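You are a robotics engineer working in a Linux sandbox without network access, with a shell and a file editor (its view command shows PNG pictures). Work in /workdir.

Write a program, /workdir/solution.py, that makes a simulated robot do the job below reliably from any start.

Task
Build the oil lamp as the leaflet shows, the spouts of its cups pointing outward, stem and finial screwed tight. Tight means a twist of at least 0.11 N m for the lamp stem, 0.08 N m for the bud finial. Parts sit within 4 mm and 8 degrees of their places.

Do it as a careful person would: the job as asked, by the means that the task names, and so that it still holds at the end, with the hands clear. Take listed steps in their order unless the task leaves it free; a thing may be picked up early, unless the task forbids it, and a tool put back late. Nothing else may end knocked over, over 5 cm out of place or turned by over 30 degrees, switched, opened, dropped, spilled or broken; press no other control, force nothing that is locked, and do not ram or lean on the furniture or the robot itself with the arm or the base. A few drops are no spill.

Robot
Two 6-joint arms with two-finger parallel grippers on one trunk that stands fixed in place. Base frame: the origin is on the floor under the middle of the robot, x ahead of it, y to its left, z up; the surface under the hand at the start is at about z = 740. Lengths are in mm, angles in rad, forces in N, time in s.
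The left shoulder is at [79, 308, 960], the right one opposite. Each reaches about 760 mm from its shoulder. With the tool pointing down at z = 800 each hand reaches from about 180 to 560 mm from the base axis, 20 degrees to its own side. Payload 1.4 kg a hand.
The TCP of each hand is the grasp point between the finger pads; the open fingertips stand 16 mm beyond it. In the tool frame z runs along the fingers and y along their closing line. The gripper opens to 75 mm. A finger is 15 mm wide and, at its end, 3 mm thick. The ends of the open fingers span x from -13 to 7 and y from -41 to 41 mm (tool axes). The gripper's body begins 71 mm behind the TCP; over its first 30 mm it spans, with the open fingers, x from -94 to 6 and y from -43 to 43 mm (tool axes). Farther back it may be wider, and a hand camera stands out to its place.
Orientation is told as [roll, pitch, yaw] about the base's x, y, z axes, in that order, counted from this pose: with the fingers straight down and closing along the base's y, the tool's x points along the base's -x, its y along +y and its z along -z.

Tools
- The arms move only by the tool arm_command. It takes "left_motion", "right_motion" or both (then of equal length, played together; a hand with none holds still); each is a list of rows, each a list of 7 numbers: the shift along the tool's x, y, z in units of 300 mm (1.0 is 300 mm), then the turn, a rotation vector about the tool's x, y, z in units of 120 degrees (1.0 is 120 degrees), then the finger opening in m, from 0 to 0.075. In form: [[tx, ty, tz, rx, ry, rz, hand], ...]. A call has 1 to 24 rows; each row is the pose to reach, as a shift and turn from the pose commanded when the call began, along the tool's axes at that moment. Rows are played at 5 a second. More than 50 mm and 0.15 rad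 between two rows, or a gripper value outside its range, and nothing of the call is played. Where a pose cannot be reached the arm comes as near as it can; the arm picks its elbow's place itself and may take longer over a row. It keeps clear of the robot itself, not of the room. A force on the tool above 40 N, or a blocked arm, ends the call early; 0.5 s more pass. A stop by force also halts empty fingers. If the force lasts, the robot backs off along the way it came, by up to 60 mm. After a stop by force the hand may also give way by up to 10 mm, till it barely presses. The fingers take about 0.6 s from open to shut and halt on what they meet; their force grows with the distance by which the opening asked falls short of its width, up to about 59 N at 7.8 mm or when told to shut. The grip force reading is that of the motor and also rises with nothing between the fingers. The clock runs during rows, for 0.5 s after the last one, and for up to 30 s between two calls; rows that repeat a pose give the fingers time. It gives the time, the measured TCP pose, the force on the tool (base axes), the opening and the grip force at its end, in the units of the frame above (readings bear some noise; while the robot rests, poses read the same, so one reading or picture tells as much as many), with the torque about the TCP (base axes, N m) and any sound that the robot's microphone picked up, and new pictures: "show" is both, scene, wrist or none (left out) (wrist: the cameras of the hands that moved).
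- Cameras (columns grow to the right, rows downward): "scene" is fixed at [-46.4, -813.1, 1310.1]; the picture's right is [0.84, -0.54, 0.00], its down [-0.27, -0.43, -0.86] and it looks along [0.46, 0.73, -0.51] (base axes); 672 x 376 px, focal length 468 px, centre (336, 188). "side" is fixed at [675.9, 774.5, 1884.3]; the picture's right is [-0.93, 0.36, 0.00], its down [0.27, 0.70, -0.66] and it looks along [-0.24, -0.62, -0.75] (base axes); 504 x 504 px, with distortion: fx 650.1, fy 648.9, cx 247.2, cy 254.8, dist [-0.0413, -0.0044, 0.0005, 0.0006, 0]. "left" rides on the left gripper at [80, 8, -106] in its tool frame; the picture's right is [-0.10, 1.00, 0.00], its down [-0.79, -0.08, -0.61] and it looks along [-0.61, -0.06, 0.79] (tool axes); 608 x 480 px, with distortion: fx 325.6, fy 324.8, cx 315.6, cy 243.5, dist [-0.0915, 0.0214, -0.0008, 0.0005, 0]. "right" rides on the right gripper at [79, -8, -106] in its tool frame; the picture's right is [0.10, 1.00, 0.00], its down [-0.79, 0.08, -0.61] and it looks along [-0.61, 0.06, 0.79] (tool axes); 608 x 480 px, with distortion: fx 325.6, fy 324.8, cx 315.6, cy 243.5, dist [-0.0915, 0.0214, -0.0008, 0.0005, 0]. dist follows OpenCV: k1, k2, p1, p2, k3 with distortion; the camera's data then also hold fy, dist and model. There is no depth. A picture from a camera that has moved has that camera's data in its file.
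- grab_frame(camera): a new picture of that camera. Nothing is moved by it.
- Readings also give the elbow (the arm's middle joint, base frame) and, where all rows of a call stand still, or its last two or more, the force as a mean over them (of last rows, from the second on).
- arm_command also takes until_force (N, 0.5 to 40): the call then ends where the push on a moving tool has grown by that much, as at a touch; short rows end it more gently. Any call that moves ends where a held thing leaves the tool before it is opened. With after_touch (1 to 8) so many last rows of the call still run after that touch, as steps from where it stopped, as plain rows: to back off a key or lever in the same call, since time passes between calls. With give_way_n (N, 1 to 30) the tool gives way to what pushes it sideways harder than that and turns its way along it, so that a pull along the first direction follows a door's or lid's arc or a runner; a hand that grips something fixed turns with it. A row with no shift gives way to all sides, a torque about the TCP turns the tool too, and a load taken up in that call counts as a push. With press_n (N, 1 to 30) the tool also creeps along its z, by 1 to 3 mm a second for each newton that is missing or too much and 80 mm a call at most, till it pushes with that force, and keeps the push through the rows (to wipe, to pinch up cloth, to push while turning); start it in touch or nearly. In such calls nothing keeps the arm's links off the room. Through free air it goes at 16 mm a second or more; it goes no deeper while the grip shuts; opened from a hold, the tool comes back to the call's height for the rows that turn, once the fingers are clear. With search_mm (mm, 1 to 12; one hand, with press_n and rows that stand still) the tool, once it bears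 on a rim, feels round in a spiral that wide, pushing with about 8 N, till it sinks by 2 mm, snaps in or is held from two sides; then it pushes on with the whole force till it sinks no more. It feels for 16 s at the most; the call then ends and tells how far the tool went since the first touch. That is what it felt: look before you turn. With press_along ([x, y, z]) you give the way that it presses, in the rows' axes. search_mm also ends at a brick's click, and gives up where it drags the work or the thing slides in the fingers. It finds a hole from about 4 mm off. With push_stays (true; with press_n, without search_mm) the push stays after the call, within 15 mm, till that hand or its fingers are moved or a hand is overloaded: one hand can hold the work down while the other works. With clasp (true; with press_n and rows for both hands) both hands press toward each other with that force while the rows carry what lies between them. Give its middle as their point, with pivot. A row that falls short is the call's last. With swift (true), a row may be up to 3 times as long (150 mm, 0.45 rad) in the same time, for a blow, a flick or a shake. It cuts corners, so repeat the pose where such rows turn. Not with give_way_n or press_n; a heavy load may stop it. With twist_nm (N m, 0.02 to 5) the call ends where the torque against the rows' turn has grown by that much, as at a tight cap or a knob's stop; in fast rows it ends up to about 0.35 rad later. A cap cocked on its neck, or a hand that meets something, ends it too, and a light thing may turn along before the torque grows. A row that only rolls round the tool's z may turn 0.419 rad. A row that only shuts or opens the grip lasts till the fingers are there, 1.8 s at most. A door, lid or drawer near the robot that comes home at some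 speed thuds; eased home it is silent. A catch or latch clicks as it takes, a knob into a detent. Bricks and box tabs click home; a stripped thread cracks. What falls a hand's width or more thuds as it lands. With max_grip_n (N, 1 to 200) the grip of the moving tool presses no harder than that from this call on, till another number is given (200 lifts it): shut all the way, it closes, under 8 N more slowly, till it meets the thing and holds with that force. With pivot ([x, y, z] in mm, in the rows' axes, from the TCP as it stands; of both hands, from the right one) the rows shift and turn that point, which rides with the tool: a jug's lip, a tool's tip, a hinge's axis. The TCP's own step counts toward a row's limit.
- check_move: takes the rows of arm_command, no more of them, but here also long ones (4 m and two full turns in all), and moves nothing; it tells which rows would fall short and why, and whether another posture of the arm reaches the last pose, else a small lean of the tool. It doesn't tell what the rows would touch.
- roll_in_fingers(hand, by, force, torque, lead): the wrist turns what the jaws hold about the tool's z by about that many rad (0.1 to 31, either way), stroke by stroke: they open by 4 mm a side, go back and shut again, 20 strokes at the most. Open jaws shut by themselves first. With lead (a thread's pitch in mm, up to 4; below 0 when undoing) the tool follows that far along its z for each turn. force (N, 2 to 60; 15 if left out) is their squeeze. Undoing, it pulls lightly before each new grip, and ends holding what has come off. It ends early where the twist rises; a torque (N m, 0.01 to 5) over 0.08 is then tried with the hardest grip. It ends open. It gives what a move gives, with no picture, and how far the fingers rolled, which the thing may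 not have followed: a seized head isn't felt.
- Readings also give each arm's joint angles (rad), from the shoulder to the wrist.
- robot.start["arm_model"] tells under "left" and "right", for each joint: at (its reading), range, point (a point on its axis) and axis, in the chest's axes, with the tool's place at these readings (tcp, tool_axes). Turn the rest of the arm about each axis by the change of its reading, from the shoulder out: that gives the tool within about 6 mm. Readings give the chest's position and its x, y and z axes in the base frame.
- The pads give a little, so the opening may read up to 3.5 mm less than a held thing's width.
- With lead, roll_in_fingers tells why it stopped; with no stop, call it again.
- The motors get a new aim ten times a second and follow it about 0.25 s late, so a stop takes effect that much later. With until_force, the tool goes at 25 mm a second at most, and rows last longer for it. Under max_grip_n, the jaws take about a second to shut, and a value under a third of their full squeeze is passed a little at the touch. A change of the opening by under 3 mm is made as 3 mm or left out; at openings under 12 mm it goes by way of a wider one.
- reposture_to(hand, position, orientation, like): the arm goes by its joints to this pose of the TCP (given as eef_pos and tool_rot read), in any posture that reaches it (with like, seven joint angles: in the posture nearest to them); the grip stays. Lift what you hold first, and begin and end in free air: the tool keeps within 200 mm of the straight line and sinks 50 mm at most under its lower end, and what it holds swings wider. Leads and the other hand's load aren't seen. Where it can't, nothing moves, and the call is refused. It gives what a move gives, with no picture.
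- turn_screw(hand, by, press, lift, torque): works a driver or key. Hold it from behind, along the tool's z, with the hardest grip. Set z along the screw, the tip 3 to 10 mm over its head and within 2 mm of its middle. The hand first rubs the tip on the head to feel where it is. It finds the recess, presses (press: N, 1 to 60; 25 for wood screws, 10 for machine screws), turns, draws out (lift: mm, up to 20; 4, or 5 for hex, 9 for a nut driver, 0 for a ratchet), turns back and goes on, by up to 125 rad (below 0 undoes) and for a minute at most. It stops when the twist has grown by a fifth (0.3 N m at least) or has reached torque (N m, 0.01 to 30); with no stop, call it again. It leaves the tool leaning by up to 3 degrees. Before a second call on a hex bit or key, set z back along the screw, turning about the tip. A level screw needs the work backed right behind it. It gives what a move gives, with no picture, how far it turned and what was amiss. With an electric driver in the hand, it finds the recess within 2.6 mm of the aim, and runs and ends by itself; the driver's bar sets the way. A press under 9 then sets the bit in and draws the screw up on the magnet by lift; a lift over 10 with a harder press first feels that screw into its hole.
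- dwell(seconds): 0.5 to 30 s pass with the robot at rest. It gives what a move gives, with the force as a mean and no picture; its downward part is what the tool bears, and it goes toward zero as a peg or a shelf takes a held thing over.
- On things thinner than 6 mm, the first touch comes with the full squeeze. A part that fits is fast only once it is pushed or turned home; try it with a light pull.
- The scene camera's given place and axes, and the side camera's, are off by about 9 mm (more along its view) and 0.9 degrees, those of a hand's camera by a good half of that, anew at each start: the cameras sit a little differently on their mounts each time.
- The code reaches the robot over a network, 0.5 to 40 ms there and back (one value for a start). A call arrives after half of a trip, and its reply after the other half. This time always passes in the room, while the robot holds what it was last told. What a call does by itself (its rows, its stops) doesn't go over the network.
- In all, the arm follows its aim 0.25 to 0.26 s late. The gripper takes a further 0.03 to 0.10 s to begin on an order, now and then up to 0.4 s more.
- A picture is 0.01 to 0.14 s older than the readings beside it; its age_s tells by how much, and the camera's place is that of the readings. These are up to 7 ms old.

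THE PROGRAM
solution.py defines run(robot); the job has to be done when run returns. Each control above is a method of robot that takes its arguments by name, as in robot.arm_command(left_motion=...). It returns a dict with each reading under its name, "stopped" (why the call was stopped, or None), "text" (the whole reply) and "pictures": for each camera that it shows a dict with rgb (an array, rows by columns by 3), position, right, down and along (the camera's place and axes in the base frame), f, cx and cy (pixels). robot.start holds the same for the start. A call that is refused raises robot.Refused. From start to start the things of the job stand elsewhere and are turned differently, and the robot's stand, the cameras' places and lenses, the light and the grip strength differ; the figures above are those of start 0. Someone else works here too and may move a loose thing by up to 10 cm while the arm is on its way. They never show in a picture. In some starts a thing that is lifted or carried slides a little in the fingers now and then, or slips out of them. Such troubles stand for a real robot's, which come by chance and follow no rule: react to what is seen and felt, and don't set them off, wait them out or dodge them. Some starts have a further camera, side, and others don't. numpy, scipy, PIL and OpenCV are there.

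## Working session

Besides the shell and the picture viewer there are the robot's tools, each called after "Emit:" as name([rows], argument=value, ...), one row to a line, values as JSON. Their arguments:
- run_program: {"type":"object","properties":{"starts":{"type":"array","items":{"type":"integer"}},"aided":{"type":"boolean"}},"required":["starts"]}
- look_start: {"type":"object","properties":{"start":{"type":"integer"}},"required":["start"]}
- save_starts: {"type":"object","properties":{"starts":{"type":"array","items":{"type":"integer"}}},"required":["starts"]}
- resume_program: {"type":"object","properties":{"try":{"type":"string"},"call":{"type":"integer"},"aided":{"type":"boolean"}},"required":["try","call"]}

Start 0 reads:
time: 0.0
left_eef_pos: [291.9, 413.8, 982.0]
left_tool_rot: [-0.002, 0.012, 0.01]
left_contact_force: [0.3, 0.0, 0.0]
left_moment: [0.01, -0.01, 0.0]
left_opening: 75.0
left_gripper_force: 0.0
left_joint angles: [-0.391, 0.112, 0.0, 1.703, 1.34, 1.574, -0.38]
left_elbow: [105.8, 319.0, 1222.1]
right_eef_pos: [317.7, -233.7, 981.7]
right_tool_rot: [0.009, 0.002, 0.005]
right_contact_force: [0.3, -1.1, 0.2]
right_moment: [0.02, -0.01, 0.02]
right_opening: 75.0
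right_gripper_force: 0.1
right_joint angles: [0.211, 0.14, 0.0, 1.669, 1.333, 1.562, 0.208]
right_elbow: [114.9, -287.9, 1221.1]
chest position: [0.0, 0.0, 960.0]
chest axes: [[1.0, 0.0, 0.0], [0.0, 1.0, 0.0], [0.0, 0.0, 1.0]]
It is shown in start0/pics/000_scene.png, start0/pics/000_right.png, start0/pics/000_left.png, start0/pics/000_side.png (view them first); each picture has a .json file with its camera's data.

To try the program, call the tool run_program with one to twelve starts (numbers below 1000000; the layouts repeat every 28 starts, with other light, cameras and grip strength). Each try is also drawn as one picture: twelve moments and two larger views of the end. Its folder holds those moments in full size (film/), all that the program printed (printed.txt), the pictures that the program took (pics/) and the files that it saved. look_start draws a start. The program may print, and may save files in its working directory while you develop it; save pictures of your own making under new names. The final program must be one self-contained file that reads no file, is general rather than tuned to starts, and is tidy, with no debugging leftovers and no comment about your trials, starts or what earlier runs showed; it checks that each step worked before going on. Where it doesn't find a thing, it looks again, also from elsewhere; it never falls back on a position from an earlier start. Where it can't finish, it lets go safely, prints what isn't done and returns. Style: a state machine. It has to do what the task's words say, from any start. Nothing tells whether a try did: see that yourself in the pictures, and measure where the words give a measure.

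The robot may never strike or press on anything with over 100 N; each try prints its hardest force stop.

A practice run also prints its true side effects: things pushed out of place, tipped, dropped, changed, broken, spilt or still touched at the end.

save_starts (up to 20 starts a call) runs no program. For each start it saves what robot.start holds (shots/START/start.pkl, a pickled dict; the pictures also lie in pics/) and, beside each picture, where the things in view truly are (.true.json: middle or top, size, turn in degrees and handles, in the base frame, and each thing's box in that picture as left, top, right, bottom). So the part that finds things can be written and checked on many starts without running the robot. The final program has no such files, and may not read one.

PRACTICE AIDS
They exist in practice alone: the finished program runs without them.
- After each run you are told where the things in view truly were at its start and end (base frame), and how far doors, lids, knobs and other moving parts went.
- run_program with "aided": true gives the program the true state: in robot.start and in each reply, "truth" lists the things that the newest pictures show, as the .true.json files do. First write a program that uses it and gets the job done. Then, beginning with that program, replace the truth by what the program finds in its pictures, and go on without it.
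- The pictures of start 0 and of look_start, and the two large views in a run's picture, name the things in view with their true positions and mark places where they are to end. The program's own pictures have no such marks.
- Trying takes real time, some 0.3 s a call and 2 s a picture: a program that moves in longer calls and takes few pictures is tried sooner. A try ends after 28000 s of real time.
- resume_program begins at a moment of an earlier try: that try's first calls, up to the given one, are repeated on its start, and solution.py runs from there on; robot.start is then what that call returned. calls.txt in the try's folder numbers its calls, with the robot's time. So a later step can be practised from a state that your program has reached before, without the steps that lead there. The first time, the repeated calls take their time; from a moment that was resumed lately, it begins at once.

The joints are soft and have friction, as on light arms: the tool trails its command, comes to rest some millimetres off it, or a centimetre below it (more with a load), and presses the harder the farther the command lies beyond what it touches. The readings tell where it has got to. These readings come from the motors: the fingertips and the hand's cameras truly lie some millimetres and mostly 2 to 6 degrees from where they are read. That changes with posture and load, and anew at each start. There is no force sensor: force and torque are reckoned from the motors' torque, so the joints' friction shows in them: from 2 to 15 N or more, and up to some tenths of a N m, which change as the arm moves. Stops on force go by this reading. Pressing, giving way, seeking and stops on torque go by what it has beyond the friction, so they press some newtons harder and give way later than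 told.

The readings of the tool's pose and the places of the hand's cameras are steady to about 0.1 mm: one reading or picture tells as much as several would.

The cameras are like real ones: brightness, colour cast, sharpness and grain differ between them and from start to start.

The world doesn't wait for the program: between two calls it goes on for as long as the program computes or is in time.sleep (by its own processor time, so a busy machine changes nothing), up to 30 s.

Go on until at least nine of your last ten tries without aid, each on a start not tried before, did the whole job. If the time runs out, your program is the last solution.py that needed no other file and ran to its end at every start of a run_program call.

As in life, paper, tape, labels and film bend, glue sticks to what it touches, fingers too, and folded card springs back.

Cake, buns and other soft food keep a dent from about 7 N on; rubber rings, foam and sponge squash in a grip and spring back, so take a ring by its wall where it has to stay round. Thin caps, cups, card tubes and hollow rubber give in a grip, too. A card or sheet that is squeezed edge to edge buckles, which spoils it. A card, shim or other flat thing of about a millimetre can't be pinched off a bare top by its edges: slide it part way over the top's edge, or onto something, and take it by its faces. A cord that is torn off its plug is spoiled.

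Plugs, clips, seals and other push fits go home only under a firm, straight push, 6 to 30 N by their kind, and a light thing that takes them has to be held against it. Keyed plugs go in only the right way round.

```bash
cd /workdir; ls -laR . | head -60; for f in start0/pics/*.json; do echo $f; cat $f; echo; done; nproc; free -g; python3 -c "import cv2, scipy, numpy; print(cv2.__version__, scipy.__version__, numpy.__version__)"; pip list 2>/dev/null | head -80
```

```text
.:
total 16
drwxr-xr-x  4 agent agent 4096 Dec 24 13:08 .
drwxr-xr-x 22 root  root  4096 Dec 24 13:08 ..
drwxr-xr-x  2 agent agent 4096 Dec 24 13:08 pics
drwxr-xr-x  3 agent agent 4096 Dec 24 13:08 start0

./pics:
total 8
drwxr-xr-x 2 agent agent 4096 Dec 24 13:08 .
drwxr-xr-x 4 agent agent 4096 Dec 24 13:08 ..

./start0:
total 12
drwxr-xr-x 3 agent agent 4096 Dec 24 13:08 .
drwxr-xr-x 4 agent agent 4096 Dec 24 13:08 ..
drwxr-xr-x 2 agent agent 4096 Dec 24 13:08 pics

./start0/pics:
total 1608
drwxr-xr-x 2 agent agent   4096 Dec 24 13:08 .
drwxr-xr-x 3 agent agent   4096 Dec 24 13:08 ..
-rw-r--r-- 1 agent agent    274 Jan  1  1970 000_left.json
-rw-r--r-- 1 agent agent 446438 Jan  1  1970 000_left.png
-rw-r--r-- 1 agent agent    275 Jan  1  1970 000_right.json
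-rw-r--r-- 1 agent agent 416812 Jan  1  1970 000_right.png
-rw-r--r-- 1 agent agent    195 Jan  1  1970 000_scene.json
-rw-r--r-- 1 agent agent 356865 Jan  1  1970 000_scene.png
-rw-r--r-- 1 agent agent    274 Jan  1  1970 000_side.json
-rw-r--r-- 1 agent agent 395660 Jan  1  1970 000_side.png
start0/pics/000_left.json
{"position": [213.7, 421.0, 1088.2], "right": [0.089, 0.996, -0.0047], "down": [0.7956, -0.0683, 0.6019], "along": [0.5992, -0.0572, -0.7985], "f": 325.6, "cx": 315.6, "cy": 243.5, "fy": 324.8, "dist": [-0.0915, 0.0214, -0.0008, 0.0005, 0], "model": "radial", "age_s": 0.03}
start0/pics/000_right.json
{"position": [237.5, -242.0, 1087.5], "right": [-0.1006, 0.995, 0.0078], "down": [0.7884, 0.0749, 0.6107], "along": [0.6069, 0.0675, -0.7919], "f": 325.6, "cx": 315.6, "cy": 243.5, "fy": 324.8, "dist": [-0.0915, 0.0214, -0.0008, 0.0005, 0], "model": "radial", "age_s": 0.041}
start0/pics/000_scene.json
{"position": [-46.4, -813.1, 1310.1], "right": [0.843, -0.5379, 0.0], "down": [-0.274, -0.4294, -0.8605], "along": [0.4629, 0.7254, -0.5094], "f": 467.6, "cx": 336.0, "cy": 188.0, "age_s": 0.107}
start0/pics/000_side.json
{"position": [675.9, 774.5, 1884.3], "right": [-0.9321, 0.3622, 0.0], "down": [0.2717, 0.6992, -0.6613], "along": [-0.2395, -0.6164, -0.7501], "f": 650.1, "cx": 247.2, "cy": 254.8, "fy": 648.9, "dist": [-0.0413, -0.0044, 0.0005, 0.0006, 0], "model": "radial", "age_s": 0.09}
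2
               total        used        free      shared  buff/cache   available
Mem:               3           0           3           0           0           3
Swap:              0           0           0
4.12.0 1.16.1 2.3.5
```

View /workdir/start0/pics/000_scene.png

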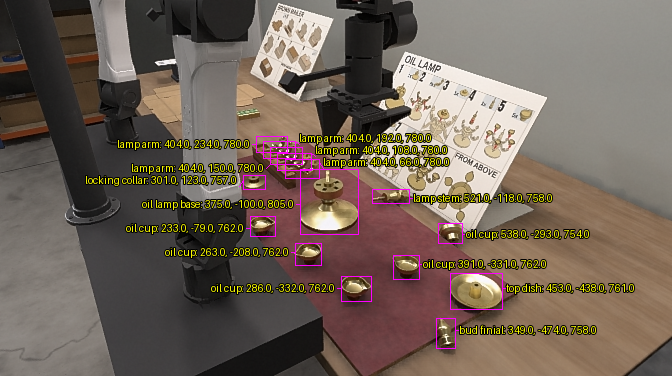

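View /workdir/start0/pics/000_right.png

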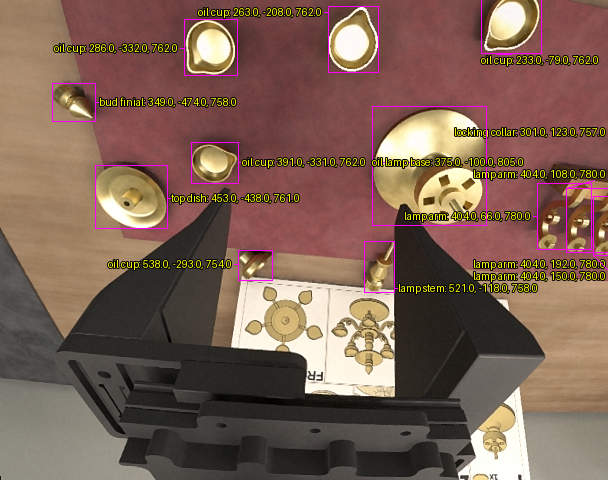

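View /workdir/start0/pics/000_left.png

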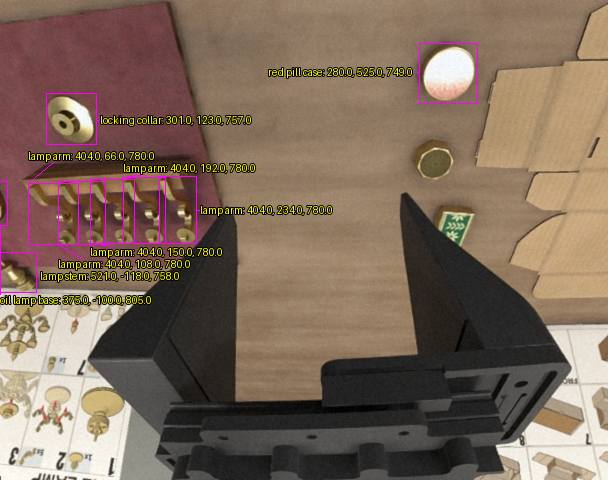

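View /workdir/start0/pics/000_side.png

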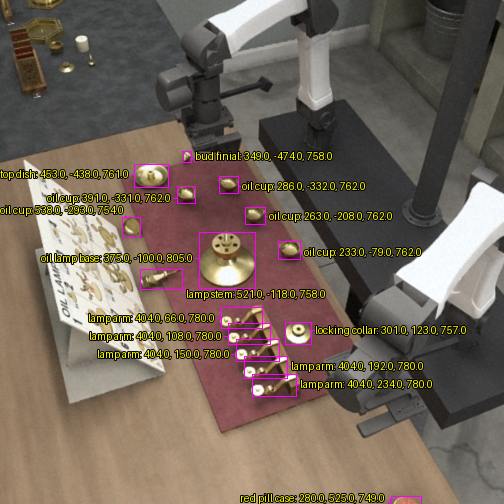

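Emit:
save_starts(starts=[0,1,2,3,4,5,6,7,8,9,10,11,12,13])

```text
shots/0: start.pkl, pics/000_scene.true.json, pics/000_right.true.json, pics/000_left.true.json, pics/000_side.true.json
shots/1: start.pkl, pics/000_scene.true.json, pics/000_right.true.json, pics/000_left.true.json, pics/000_side.true.json
shots/2: start.pkl, pics/000_scene.true.json, pics/000_right.true.json, pics/000_left.true.json, pics/000_side.true.json
shots/3: start.pkl, pics/000_scene.true.json, pics/000_right.true.json, pics/000_left.true.json, pics/000_side.true.json
shots/4: start.pkl, pics/000_scene.true.json, pics/000_right.true.json, pics/000_left.true.json, pics/000_side.true.json
shots/5: start.pkl, pics/000_scene.true.json, pics/000_right.true.json, pics/000_left.true.json, pics/000_side.true.json
shots/6: start.pkl, pics/000_scene.true.json, pics/000_right.true.json, pics/000_left.true.json, pics/000_side.true.json
shots/7: start.pkl, pics/000_scene.true.json, pics/000_right.true.json, pics/000_left.true.json, pics/000_side.true.json
shots/8: start.pkl, pics/000_scene.true.json, pics/000_right.true.json, pics/000_left.true.json, pics/000_side.true.json
shots/9: start.pkl, pics/000_scene.true.json, pics/000_right.true.json, pics/000_left.true.json, pics/000_side.true.json
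shots/10: start.pkl, pics/000_scene.true.json, pics/000_right.true.json, pics/000_left.true.json, pics/000_side.true.json
shots/11: start.pkl, pics/000_scene.true.json, pics/000_right.true.json, pics/000_left.true.json, pics/000_side.true.json
shots/12: start.pkl, pics/000_scene.true.json, pics/000_right.true.json, pics/000_left.true.json, pics/000_side.true.json
shots/13: start.pkl, pics/000_scene.true.json, pics/000_right.true.json, pics/000_left.true.json, pics/000_side.true.json
```

Emit:
save_starts(starts=[14,15,16,17,18,19,20,21,22,23,24,25,26,27])

```text
shots/14: start.pkl, pics/000_scene.true.json, pics/000_right.true.json, pics/000_left.true.json, pics/000_side.true.json
shots/15: start.pkl, pics/000_scene.true.json, pics/000_right.true.json, pics/000_left.true.json, pics/000_side.true.json
shots/16: start.pkl, pics/000_scene.true.json, pics/000_right.true.json, pics/000_left.true.json, pics/000_side.true.json
shots/17: start.pkl, pics/000_scene.true.json, pics/000_right.true.json, pics/000_left.true.json, pics/000_side.true.json
shots/18: start.pkl, pics/000_scene.true.json, pics/000_right.true.json, pics/000_left.true.json, pics/000_side.true.json
shots/19: start.pkl, pics/000_scene.true.json, pics/000_right.true.json, pics/000_left.true.json, pics/000_side.true.json
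shots/20: start.pkl, pics/000_scene.true.json, pics/000_right.true.json, pics/000_left.true.json, pics/000_side.true.json
shots/21: start.pkl, pics/000_scene.true.json, pics/000_right.true.json, pics/000_left.true.json, pics/000_side.true.json
shots/22: start.pkl, pics/000_scene.true.json, pics/000_right.true.json, pics/000_left.true.json, pics/000_side.true.json
shots/23: start.pkl, pics/000_scene.true.json, pics/000_right.true.json, pics/000_left.true.json, pics/000_side.true.json
shots/24: start.pkl, pics/000_scene.true.json, pics/000_right.true.json, pics/000_left.true.json, pics/000_side.true.json
shots/25: start.pkl, pics/000_scene.true.json, pics/000_right.true.json, pics/000_left.true.json, pics/000_side.true.json
shots/26: start.pkl, pics/000_scene.true.json, pics/000_right.true.json, pics/000_left.true.json, pics/000_side.true.json
shots/27: start.pkl, pics/000_scene.true.json, pics/000_right.true.json, pics/000_left.true.json, pics/000_side.true.json
```

```bash
cd /workdir; ls -R shots/0; cat shots/0/pics/000_scene.true.json; echo; python3 -c "
import pickle
d=pickle.load(open('shots/0/start.pkl','rb'))
for k,v in d.items():
    if k=='pictures':
        for c,p in v.items():
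            print(c,{a:(b if a!='rgb' else b.shape) for a,b in p.items()})
    else: print(k,v)
"
```

```text
shots/0:
pics
start.pkl

shots/0/pics:
000_left.json
000_left.png
000_left.true.json
000_right.json
000_right.png
000_right.true.json
000_scene.json
000_scene.png
000_scene.true.json
000_side.json
000_side.png
000_side.true.json
{"time_s": 0.0, "things": [{"name": "lamp arm", "centre": [404.0, 234.0, 780.0], "size": [88.0, 22.0, 39.0], "yaw": 0.0, "tilt": 2, "foot_top_z": [758.0, 801.0], "box": [256, 136, 287, 152]}, {"name": "oil cup", "centre": [233.0, -79.0, 762.0], "size": [50.0, 42.0, 27.0], "yaw": -35.0, "tilt": 0, "foot_top_z": [749.0, 776.0], "box": [250, 216, 275, 236]}, {"name": "lamp arm", "centre": [404.0, 192.0, 780.0], "size": [88.0, 22.0, 39.0], "yaw": 0.0, "tilt": 2, "foot_top_z": [758.0, 801.0], "box": [263, 141, 295, 158]}, {"name": "oil cup", "centre": [538.0, -293.0, 754.0], "size": [50.0, 42.0, 27.0], "yaw": 128.0, "tilt": 64, "foot_top_z": [719.0, 788.0], "box": [438, 223, 462, 243]}, {"name": "lamp arm", "centre": [404.0, 150.0, 780.0], "size": [88.0, 22.0, 39.0], "yaw": 0.0, "tilt": 2, "foot_top_z": [758.0, 801.0], "box": [270, 147, 302, 164]}, {"name": "oil cup", "centre": [286.0, -332.0, 762.0], "size": [50.0, 42.0, 27.0], "yaw": -45.0, "tilt": 0, "foot_top_z": [749.0, 776.0], "box": [341, 276, 371, 301]}, {"name": "lamp arm", "centre": [404.0, 108.0, 780.0], "size": [88.0, 22.0, 39.0], "yaw": 0.0, "tilt": 2, "foot_top_z": [758.0, 801.0], "box": [277, 153, 311, 170]}, {"name": "oil cup", "centre": [263.0, -208.0, 762.0], "size": [50.0, 42.0, 27.0], "yaw": 173.0, "tilt": 0, "foot_top_z": [749.0, 776.0], "box": [295, 243, 321, 265]}, {"name": "lamp arm", "centre": [404.0, 66.0, 780.0], "size": [88.0, 22.0, 39.0], "yaw": 0.0, "tilt": 2, "foot_top_z":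 [758.0, 801.0], "box": [285, 159, 319, 178]}, {"name": "oil cup", "centre": [391.0, -331.0, 762.0], "size": [50.0, 42.0, 27.0], "yaw": 112.0, "tilt": 0, "foot_top_z": [749.0, 776.0], "box": [393, 255, 419, 279]}, {"name": "locking collar", "centre": [301.0, 123.0, 757.0], "size": [53.0, 53.0, 16.0], "yaw": 175.0, "tilt": 0, "foot_top_z": [749.0, 765.0], "box": [243, 175, 265, 189]}, {"name": "top dish", "centre": [453.0, -438.0, 761.0], "size": [84.0, 84.0, 24.0], "yaw": -117.0, "tilt": 0, "foot_top_z": [749.0, 773.0], "box": [450, 273, 502, 309]}, {"name": "lamp stem", "centre": [521.0, -118.0, 758.0], "size": [26.0, 26.0, 90.0], "yaw": -89.0, "tilt": 82, "foot_top_z": [735.0, 782.0], "box": [372, 189, 409, 203]}, {"name": "bud finial", "centre": [349.0, -474.0, 758.0], "size": [22.0, 22.0, 43.0], "yaw": -115.0, "tilt": 68, "foot_top_z": [740.0, 777.0], "box": [436, 318, 455, 348]}, {"name": "oil lamp base", "centre": [375.0, -100.0, 805.0], "size": [124.0, 124.0, 113.0], "yaw": -90.0, "tilt": 0, "foot_top_z": [749.0, 862.0], "box": [300, 169, 358, 234]}, {"name": "red pill case", "centre": [280.0, 525.0, 749.0], "size": [48.0, 48.0, 18.0], "yaw": 90.0, "tilt": 0, "foot_top_z": [740.0, 758.0]}]}
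stopped None
text time: 0.0
left_eef_pos: [291.9, 413.8, 982.0]
left_tool_rot: [-0.002, 0.012, 0.01]
left_contact_force: [0.3, 0.0, 0.0]
left_moment: [0.01, -0.01, 0.0]
left_opening: 75.0
left_gripper_force: 0.0
left_joint angles: [-0.391, 0.112, 0.0, 1.703, 1.34, 1.574, -0.38]
left_elbow: [105.8, 319.0, 1222.1]
right_eef_pos: [317.7, -233.7, 981.7]
right_tool_rot: [0.009, 0.002, 0.005]
right_contact_force: [0.3, -1.1, 0.2]
right_moment: [0.02, -0.01, 0.02]
right_opening: 75.0
right_gripper_force: 0.1
right_joint angles: [0.211, 0.14, 0.0, 1.669, 1.333, 1.562, 0.208]
right_elbow: [114.9, -287.9, 1221.1]
chest position: [0.0, 0.0, 960.0]
chest axes: [[1.0, 0.0, 0.0], [0.0, 1.0, 0.0], [0.0, 0.0, 1.0]]
time 0.0
left_eef_pos [291.9, 413.8, 982.0]
left_tool_rot [-0.002, 0.012, 0.01]
left_contact_force [0.3, 0.0, 0.0]
left_moment [0.01, -0.01, 0.0]
left_opening 75.0
left_gripper_force 0.0
left_joint angles [-0.391, 0.112, 0.0, 1.703, 1.34, 1.574, -0.38]
left_elbow [105.8, 319.0, 1222.1]
right_eef_pos [317.7, -233.7, 981.7]
right_tool_rot [0.009, 0.002, 0.005]
right_contact_force [0.3, -1.1, 0.2]
right_moment [0.02, -0.01, 0.02]
right_opening 75.0
right_gripper_force 0.1
right_joint angles [0.211, 0.14, 0.0, 1.669, 1.333, 1.562, 0.208]
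right_elbow [114.9, -287.9, 1221.1]
chest position [0.0, 0.0, 960.0]
chest axes [[1.0, 0.0, 0.0], [0.0, 1.0, 0.0], [0.0, 0.0, 1.0]]
scene {'position': array([ -46.4, -813.1, 1310.1]), 'right': array([ 0.843 , -0.5379,  0.    ]), 'down': array([-0.274 , -0.4294, -0.8605]), 'along': array([ 0.4629,  0.7254, -0.5094]), 'f': 467.6, 'cx': 336.0, 'cy': 188.0, 'age_s': 0.107, 'rgb': (376, 672, 3)}
right {'position': array([ 237.5, -242. , 1087.5]), 'right': array([-0.1006,  0.995 ,  0.0078]), 'down': array([0.7884, 0.0749, 0.6107]), 'along': array([ 0.6069,  0.0675, -0.7919]), 'f': 325.6, 'cx': 315.6, 'cy': 243.5, 'fy': 324.8, 'dist': array([-0.0915,  0.0214, -0.0008,  0.0005,  0.    ]), 'model': 'radial', 'age_s': 0.041, 'rgb': (480, 608, 3)}
left {'position': array([ 213.7,  421. , 1088.2]), 'right': array([ 0.089 ,  0.996 , -0.0047]), 'down': array([ 0.7956, -0.0683,  0.6019]), 'along': array([ 0.5992, -0.0572, -0.7985]), 'f': 325.6, 'cx': 315.6, 'cy': 243.5, 'fy': 324.8, 'dist': array([-0.0915,  0.0214, -0.0008,  0.0005,  0.    ]), 'model': 'radial', 'age_s': 0.03, 'rgb': (480, 608, 3)}
side {'position': array([ 675.9,  774.5, 1884.3]), 'right': array([-0.9321,  0.3622,  0.    ]), 'down': array([ 0.2717,  0.6992, -0.6613]), 'along': array([-0.2395, -0.6164, -0.7501]), 'f': 650.1, 'cx': 247.2, 'cy': 254.8, 'fy': 648.9, 'dist': array([-0.0413, -0.0044,  0.0005,  0.0006,  0.    ]), 'model': 'radial', 'age_s': 0.09, 'rgb': (504, 504, 3)}
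arm_model {'left': {'at': [-0.3906, 0.11118, 0.0, 1.70292, 1.33989, 1.57394, -0.38083], 'range': [[-2.58309, 3.01942], [-1.53589, 2.05949], [0.0, 0.0], [0.03491, 3.05433], [-1.53589, 1.53589], [0.03491, 3.10669], [-2.05949, 2.05949]], 'point': [[60.0, 300.0, -40.9], [78.5, 307.6, 0.0], [78.5, 307.6, 0.0], [105.6, 318.7, 262.4], [338.8, 414.8, 261.6], [374.5, 429.5, 187.1], [337.5, 414.4, 152.3]], 'axis': [[0.0, 0.0, -1.0], [-0.3807, 0.9247, 0.0], [0.0, 0.0, 0.0], [-0.3807, 0.9247, 0.0], [-0.3807, 0.9247, 0.0], [0.9246, 0.3807, -0.0124], [0.0127, 0.0018, 0.9999]], 'slides': [False, False, False, False, False, False, False], 'tcp': [291.9, 413.7, 21.9], 'tool_axes': [[-0.9999, -0.0097, 0.0128], [-0.0097, 1.0, -0.0016], [-0.0127, -0.0018, -0.9999]]}, 'right': {'at': [0.21188, 0.13963, 0.0, 1.66941, 1.33256, 1.5612, 0.20752], 'range': [[-2.58309, 3.01942], [-1.53589, 2.05949], [0.0, 0.0], [0.03491, 3.05433], [-1.53589, 1.53589], [0.03491, 3.10669], [-2.05949, 2.05949]], 'point': [[60.0, -300.0, -40.9], [79.5, -295.8, 0.0], [79.5, -295.8, 0.0], [115.5, -288.0, 261.4], [362.1, -235.0, 261.9], [400.7, -226.7, 187.9], [362.0, -234.7, 152.6]], 'axis': [[0.0, 0.0, 1.0], [-0.2103, 0.9776, 0.0], [0.0, 0.0, 0.0], [-0.2103, 0.9776, 0.0], [-0.2103, 0.9776, 0.0], [-0.9776, -0.2103, 0.0], [-0.002, 0.0093, -1.0]], 'slides': [False, False, False, False, False, False, False], 'tcp': [317.7, -233.7, 21.7], 'tool_axes': [[-1.0, -0.0044, 0.002], [-0.0044, 0.9999, 0.0093], [-0.002, 0.0093, -1.0]]}}
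```

```bash
cd /workdir; mkdir -p tools tmp; cat > tools/truth.py <<'E'
import json,glob,sys
def things(s):
    out=[]
    for c in ['scene','right','left','side']:
        try: d=json.load(open(f'/workdir/shots/{s}/pics/000_{c}.true.json'))
        except FileNotFoundError: continue
        for t in d['things']:
            if not any(o['name']==t['name'] and o['centre']==t['centre'] for o in out): out.append(t)
    return out
if __name__=='__main__':
    for s in map(int,sys.argv[1:]):
        print('--',s)
        for t in sorted(things(s),key=lambda t:t['name']):
            print('  ',t['name'],t['centre'],t['size'],t['yaw'],t['tilt'],t['foot_top_z'],{k:v for k,v in t.items() if k not in('name','centre','size','yaw','tilt','foot_top_z','box')} or '')
E
python3 tools/truth.py 0 1 2 3 4 5 6
```

```text
-- 0
   bud finial [349.0, -474.0, 758.0] [22.0, 22.0, 43.0] -115.0 68 [740.0, 777.0] 
   lamp arm [404.0, 234.0, 780.0] [88.0, 22.0, 39.0] 0.0 2 [758.0, 801.0] 
   lamp arm [404.0, 192.0, 780.0] [88.0, 22.0, 39.0] 0.0 2 [758.0, 801.0] 
   lamp arm [404.0, 150.0, 780.0] [88.0, 22.0, 39.0] 0.0 2 [758.0, 801.0] 
   lamp arm [404.0, 108.0, 780.0] [88.0, 22.0, 39.0] 0.0 2 [758.0, 801.0] 
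   lamp arm [404.0, 66.0, 780.0] [88.0, 22.0, 39.0] 0.0 2 [758.0, 801.0] 
   lamp stem [521.0, -118.0, 758.0] [26.0, 26.0, 90.0] -89.0 82 [735.0, 782.0] 
   locking collar [301.0, 123.0, 757.0] [53.0, 53.0, 16.0] 175.0 0 [749.0, 765.0] 
   oil cup [233.0, -79.0, 762.0] [50.0, 42.0, 27.0] -35.0 0 [749.0, 776.0] 
   oil cup [538.0, -293.0, 754.0] [50.0, 42.0, 27.0] 128.0 64 [719.0, 788.0] 
   oil cup [286.0, -332.0, 762.0] [50.0, 42.0, 27.0] -45.0 0 [749.0, 776.0] 
   oil cup [263.0, -208.0, 762.0] [50.0, 42.0, 27.0] 173.0 0 [749.0, 776.0] 
   oil cup [391.0, -331.0, 762.0] [50.0, 42.0, 27.0] 112.0 0 [749.0, 776.0] 
   oil lamp base [375.0, -100.0, 805.0] [124.0, 124.0, 113.0] -90.0 0 [749.0, 862.0] 
   red pill case [280.0, 525.0, 749.0] [48.0, 48.0, 18.0] 90.0 0 [740.0, 758.0] 
   top dish [453.0, -438.0, 761.0] [84.0, 84.0, 24.0] -117.0 0 [749.0, 773.0] 
-- 1
   bud finial [364.0, 85.0, 760.0] [22.0, 22.0, 43.0] 111.0 90 [749.0, 772.0] 
   lamp arm [504.0, 384.0, 780.0] [88.0, 22.0, 39.0] 0.0 2 [758.0, 801.0] 
   lamp arm [504.0, 342.0, 780.0] [88.0, 22.0, 39.0] 0.0 2 [758.0, 801.0] 
   lamp arm [504.0, 300.0, 780.0] [88.0, 22.0, 39.0] 0.0 2 [758.0, 801.0] 
   lamp arm [504.0, 258.0, 780.0] [88.0, 22.0, 39.0] 0.0 2 [758.0, 801.0] 
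   lamp arm [504.0, 216.0, 780.0] [88.0, 22.0, 39.0] 0.0 2 [758.0, 801.0] 
   lamp stem [706.0, 324.0, 752.0] [26.0, 26.0, 90.0] 33.0 93 [731.0, 772.0] 
   locking collar [589.0, 149.0, 757.0] [53.0, 53.0, 16.0] -25.0 0 [749.0, 765.0] 
   oil cup [590.0, -65.0, 762.0] [50.0, 42.0, 27.0] 84.0 0 [749.0, 776.0] 
   oil cup [435.0, -62.0, 762.0] [50.0, 42.0, 27.0] -88.0 0 [749.0, 776.0] 
   oil cup [449.0, -242.0, 762.0] [50.0, 42.0, 27.0] -124.0 0 [749.0, 776.0] 
   oil cup [379.0, -140.0, 762.0] [50.0, 42.0, 27.0] 116.0 0 [749.0, 776.0] 
   oil cup [387.0, -345.0, 753.0] [50.0, 42.0, 27.0] -177.0 0 [740.0, 767.0] 
   oil lamp base [475.0, 50.0, 805.0] [124.0, 124.0, 113.0] -90.0 0 [749.0, 862.0] 
   red felt board [465.0, 50.0, 762.0] [740.0, 320.0, 45.0] -90.0 0 [740.0, 785.0] 
   top dish [607.0, -264.0, 761.0] [84.0, 84.0, 24.0] 177.0 0 [749.0, 773.0] 
-- 2
   bud finial [406.0, -159.0, 760.0] [22.0, 22.0, 43.0] 78.0 90 [749.0, 772.0] 
   lamp arm [454.0, 334.0, 780.0] [88.0, 22.0, 39.0] 0.0 2 [758.0, 801.0] 
   lamp arm [454.0, 292.0, 780.0] [88.0, 22.0, 39.0] 0.0 2 [758.0, 801.0] 
   lamp arm [454.0, 250.0, 780.0] [88.0, 22.0, 39.0] 0.0 2 [758.0, 801.0] 
   lamp arm [454.0, 208.0, 780.0] [88.0, 22.0, 39.0] 0.0 2 [758.0, 801.0] 
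   lamp arm [454.0, 166.0, 780.0] [88.0, 22.0, 39.0] 0.0 2 [758.0, 801.0] 
   lamp stem [544.0, 204.0, 761.0] [26.0, 26.0, 90.0] 82.0 93 [745.0, 776.0] 
   locking collar [580.0, 107.0, 756.0] [53.0, 53.0, 16.0] -139.0 18 [737.0, 775.0] 
   oil cup [270.0, -129.0, 762.0] [50.0, 42.0, 27.0] 12.0 0 [749.0, 776.0] 
   oil cup [283.0, -387.0, 753.0] [50.0, 42.0, 27.0] -146.0 0 [740.0, 767.0] 
   oil cup [502.0, -251.0, 762.0] [50.0, 42.0, 27.0] 6.0 0 [749.0, 776.0] 
   oil cup [280.0, 55.0, 762.0] [50.0, 42.0, 27.0] 37.0 0 [749.0, 776.0] 
   oil cup [499.0, -154.0, 762.0] [50.0, 42.0, 27.0] -102.0 0 [749.0, 776.0] 
   oil lamp base [425.0, 0.0, 805.0] [124.0, 124.0, 113.0] -90.0 0 [749.0, 862.0] 
   red felt board [415.0, 0.0, 762.0] [740.0, 320.0, 45.0] -90.0 0 [740.0, 785.0] 
   top dish [537.0, -363.0, 761.0] [84.0, 84.0, 24.0] 11.0 0 [749.0, 773.0] 
-- 3
   bud finial [500.0, -166.0, 760.0] [22.0, 22.0, 43.0] -139.0 90 [747.0, 773.0] 
   lamp arm [504.0, 384.0, 780.0] [88.0, 22.0, 39.0] 0.0 2 [758.0, 801.0] 
   lamp arm [504.0, 342.0, 780.0] [88.0, 22.0, 39.0] 0.0 2 [758.0, 801.0] 
   lamp arm [504.0, 300.0, 780.0] [88.0, 22.0, 39.0] 0.0 2 [758.0, 801.0] 
   lamp arm [504.0, 258.0, 780.0] [88.0, 22.0, 39.0] 0.0 2 [758.0, 801.0] 
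   lamp arm [504.0, 216.0, 780.0] [88.0, 22.0, 39.0] 0.0 2 [758.0, 801.0] 
   lamp stem [319.0, 27.0, 760.0] [26.0, 26.0, 90.0] -14.0 93 [743.0, 778.0] 
   locking collar [650.0, 152.0, 753.0] [53.0, 53.0, 16.0] -104.0 10 [739.0, 766.0] 
   oil cup [395.0, 185.0, 762.0] [50.0, 42.0, 27.0] 12.0 0 [749.0, 776.0] 
   oil cup [375.0, -347.0, 753.0] [50.0, 42.0, 27.0] -82.0 0 [740.0, 767.0] 
   oil cup [655.0, -85.0, 757.0] [50.0, 42.0, 27.0] -94.0 64 [727.0, 787.0] 
   oil cup [602.0, 47.0, 762.0] [50.0, 42.0, 27.0] -31.0 0 [749.0, 776.0] 
   oil cup [436.0, -147.0, 762.0] [50.0, 42.0, 27.0] 164.0 0 [749.0, 776.0] 
   oil lamp base [475.0, 50.0, 805.0] [124.0, 124.0, 113.0] -90.0 0 [749.0, 862.0] 
   red felt board [465.0, 50.0, 762.0] [740.0, 320.0, 45.0] -90.0 0 [740.0, 785.0] 
   top dish [484.0, -344.0, 755.0] [84.0, 84.0, 24.0] -65.0 11 [733.0, 777.0] 
-- 4
   bud finial [595.0, 90.0, 760.0] [22.0, 22.0, 43.0] -66.0 90 [749.0, 772.0] 
   lamp arm [504.0, 284.0, 780.0] [88.0, 22.0, 39.0] 0.0 2 [758.0, 801.0] 
   lamp arm [504.0, 242.0, 780.0] [88.0, 22.0, 39.0] 0.0 2 [758.0, 801.0] 
   lamp arm [504.0, 200.0, 780.0] [88.0, 22.0, 39.0] 0.0 2 [758.0, 801.0] 
   lamp arm [504.0, 158.0, 780.0] [88.0, 22.0, 39.0] 0.0 2 [758.0, 801.0] 
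   lamp arm [504.0, 116.0, 780.0] [88.0, 22.0, 39.0] 0.0 2 [758.0, 801.0] 
   lamp stem [385.0, 24.0, 761.0] [26.0, 26.0, 90.0] 52.0 93 [745.0, 776.0] 
   locking collar [614.0, -20.0, 757.0] [53.0, 53.0, 16.0] -4.0 0 [749.0, 765.0] 
   oil cup [317.0, -340.0, 762.0] [50.0, 42.0, 27.0] 87.0 0 [749.0, 776.0] 
   oil cup [527.0, -443.0, 753.0] [50.0, 42.0, 27.0] -17.0 0 [740.0, 767.0] 
   oil cup [330.0, -441.0, 753.0] [50.0, 42.0, 27.0] -22.0 0 [740.0, 767.0] 
   oil cup [616.0, -227.0, 762.0] [50.0, 42.0, 27.0] 173.0 0 [749.0, 776.0] 
   oil cup [452.0, -222.0, 762.0] [50.0, 42.0, 27.0] -77.0 0 [749.0, 776.0] 
   oil lamp base [475.0, -50.0, 805.0] [124.0, 124.0, 113.0] -90.0 0 [749.0, 862.0] 
   red pill case [380.0, 575.0, 749.0] [48.0, 48.0, 18.0] 90.0 0 [740.0, 758.0] 
   top dish [462.0, -312.0, 761.0] [84.0, 84.0, 24.0] 169.0 0 [749.0, 773.0] 
-- 5
   brass paperweight [520.0, 525.0, 748.0] [44.0, 44.0, 17.0] 100.0 0 [740.0, 757.0] 
   bud finial [386.0, -483.0, 753.0] [22.0, 22.0, 43.0] -29.0 85 [735.0, 770.0] 
   lamp arm [554.0, 234.0, 780.0] [88.0, 22.0, 39.0] 0.0 2 [758.0, 801.0] 
   lamp arm [554.0, 192.0, 780.0] [88.0, 22.0, 39.0] 0.0 2 [758.0, 801.0] 
   lamp arm [554.0, 150.0, 780.0] [88.0, 22.0, 39.0] 0.0 2 [758.0, 801.0] 
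   lamp arm [554.0, 108.0, 780.0] [88.0, 22.0, 39.0] 0.0 2 [758.0, 801.0] 
   lamp arm [554.0, 66.0, 780.0] [88.0, 22.0, 39.0] 0.0 2 [758.0, 801.0] 
   lamp stem [464.0, -236.0, 760.0] [26.0, 26.0, 90.0] 47.0 93 [743.0, 778.0] 
   locking collar [435.0, 197.0, 757.0] [53.0, 53.0, 16.0] 163.0 0 [749.0, 765.0] 
   oil cup [468.0, -495.0, 753.0] [50.0, 42.0, 27.0] 175.0 0 [740.0, 767.0] 
   oil cup [658.0, -259.0, 762.0] [50.0, 42.0, 27.0] 45.0 0 [749.0, 776.0] 
   oil cup [542.0, -437.0, 762.0] [50.0, 42.0, 27.0] -168.0 0 [749.0, 776.0] 
   oil cup [559.0, -208.0, 762.0] [50.0, 42.0, 27.0] 131.0 0 [749.0, 776.0] 
   oil cup [557.0, -295.0, 762.0] [50.0, 42.0, 27.0] 124.0 0 [749.0, 776.0] 
   red pill case [430.0, 525.0, 749.0] [48.0, 48.0, 18.0] 90.0 0 [740.0, 758.0] 
   top dish [661.0, -88.0, 761.0] [84.0, 84.0, 24.0] -168.0 0 [749.0, 773.0] 
-- 6
   bud finial [390.0, 28.0, 760.0] [22.0, 22.0, 43.0] -53.0 90 [749.0, 772.0] 
   lamp arm [554.0, 434.0, 780.0] [88.0, 22.0, 39.0] 0.0 2 [758.0, 801.0] 
   lamp arm [554.0, 392.0, 780.0] [88.0, 22.0, 39.0] 0.0 2 [758.0, 801.0] 
   lamp arm [554.0, 350.0, 780.0] [88.0, 22.0, 39.0] 0.0 2 [758.0, 801.0] 
   lamp arm [554.0, 308.0, 780.0] [88.0, 22.0, 39.0] 0.0 2 [758.0, 801.0] 
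   lamp arm [554.0, 266.0, 780.0] [88.0, 22.0, 39.0] 0.0 2 [758.0, 801.0] 
   lamp stem [387.0, 407.0, 761.0] [26.0, 26.0, 90.0] 176.0 93 [745.0, 776.0] 
   locking collar [465.0, 351.0, 757.0] [53.0, 53.0, 16.0] 95.0 0 [749.0, 765.0] 
   oil cup [489.0, -187.0, 762.0] [50.0, 42.0, 27.0] 12.0 0 [749.0, 776.0] 
   oil cup [364.0, -151.0, 762.0] [50.0, 42.0, 27.0] -19.0 0 [749.0, 776.0] 
   oil cup [606.0, -42.0, 762.0] [50.0, 42.0, 27.0] -67.0 0 [749.0, 776.0] 
   oil cup [408.0, 105.0, 762.0] [50.0, 42.0, 27.0] 175.0 0 [749.0, 776.0] 
   oil cup [653.0, 66.0, 762.0] [50.0, 42.0, 27.0] 76.0 0 [749.0, 776.0] 
   oil lamp base [525.0, 100.0, 805.0] [124.0, 124.0, 113.0] -90.0 0 [749.0, 862.0] 
   red felt board [515.0, 100.0, 762.0] [740.0, 320.0, 45.0] -90.0 0 [740.0, 785.0] 
   top dish [616.0, -155.0, 761.0] [84.0, 84.0, 24.0] -126.0 0 [749.0, 773.0] 
```

```bash
cd /workdir; python3 -c "
import cv2,numpy as np
for k in range(4):
    ims=[cv2.imread(f'shots/{s}/pics/000_scene.png') for s in range(k*7,k*7+7)]
    ims.append(np.zeros_like(ims[0]))
    for i,im in enumerate(ims): cv2.putText(im,str(k*7+i),(5,25),0,0.8,(0,255,255),2)
    cv2.imwrite(f'tmp/scenes{k}.png',np.vstack([np.hstack(ims[i:i+2]) for i in range(0,8,2)]))
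"
```

```text
(no output)
```

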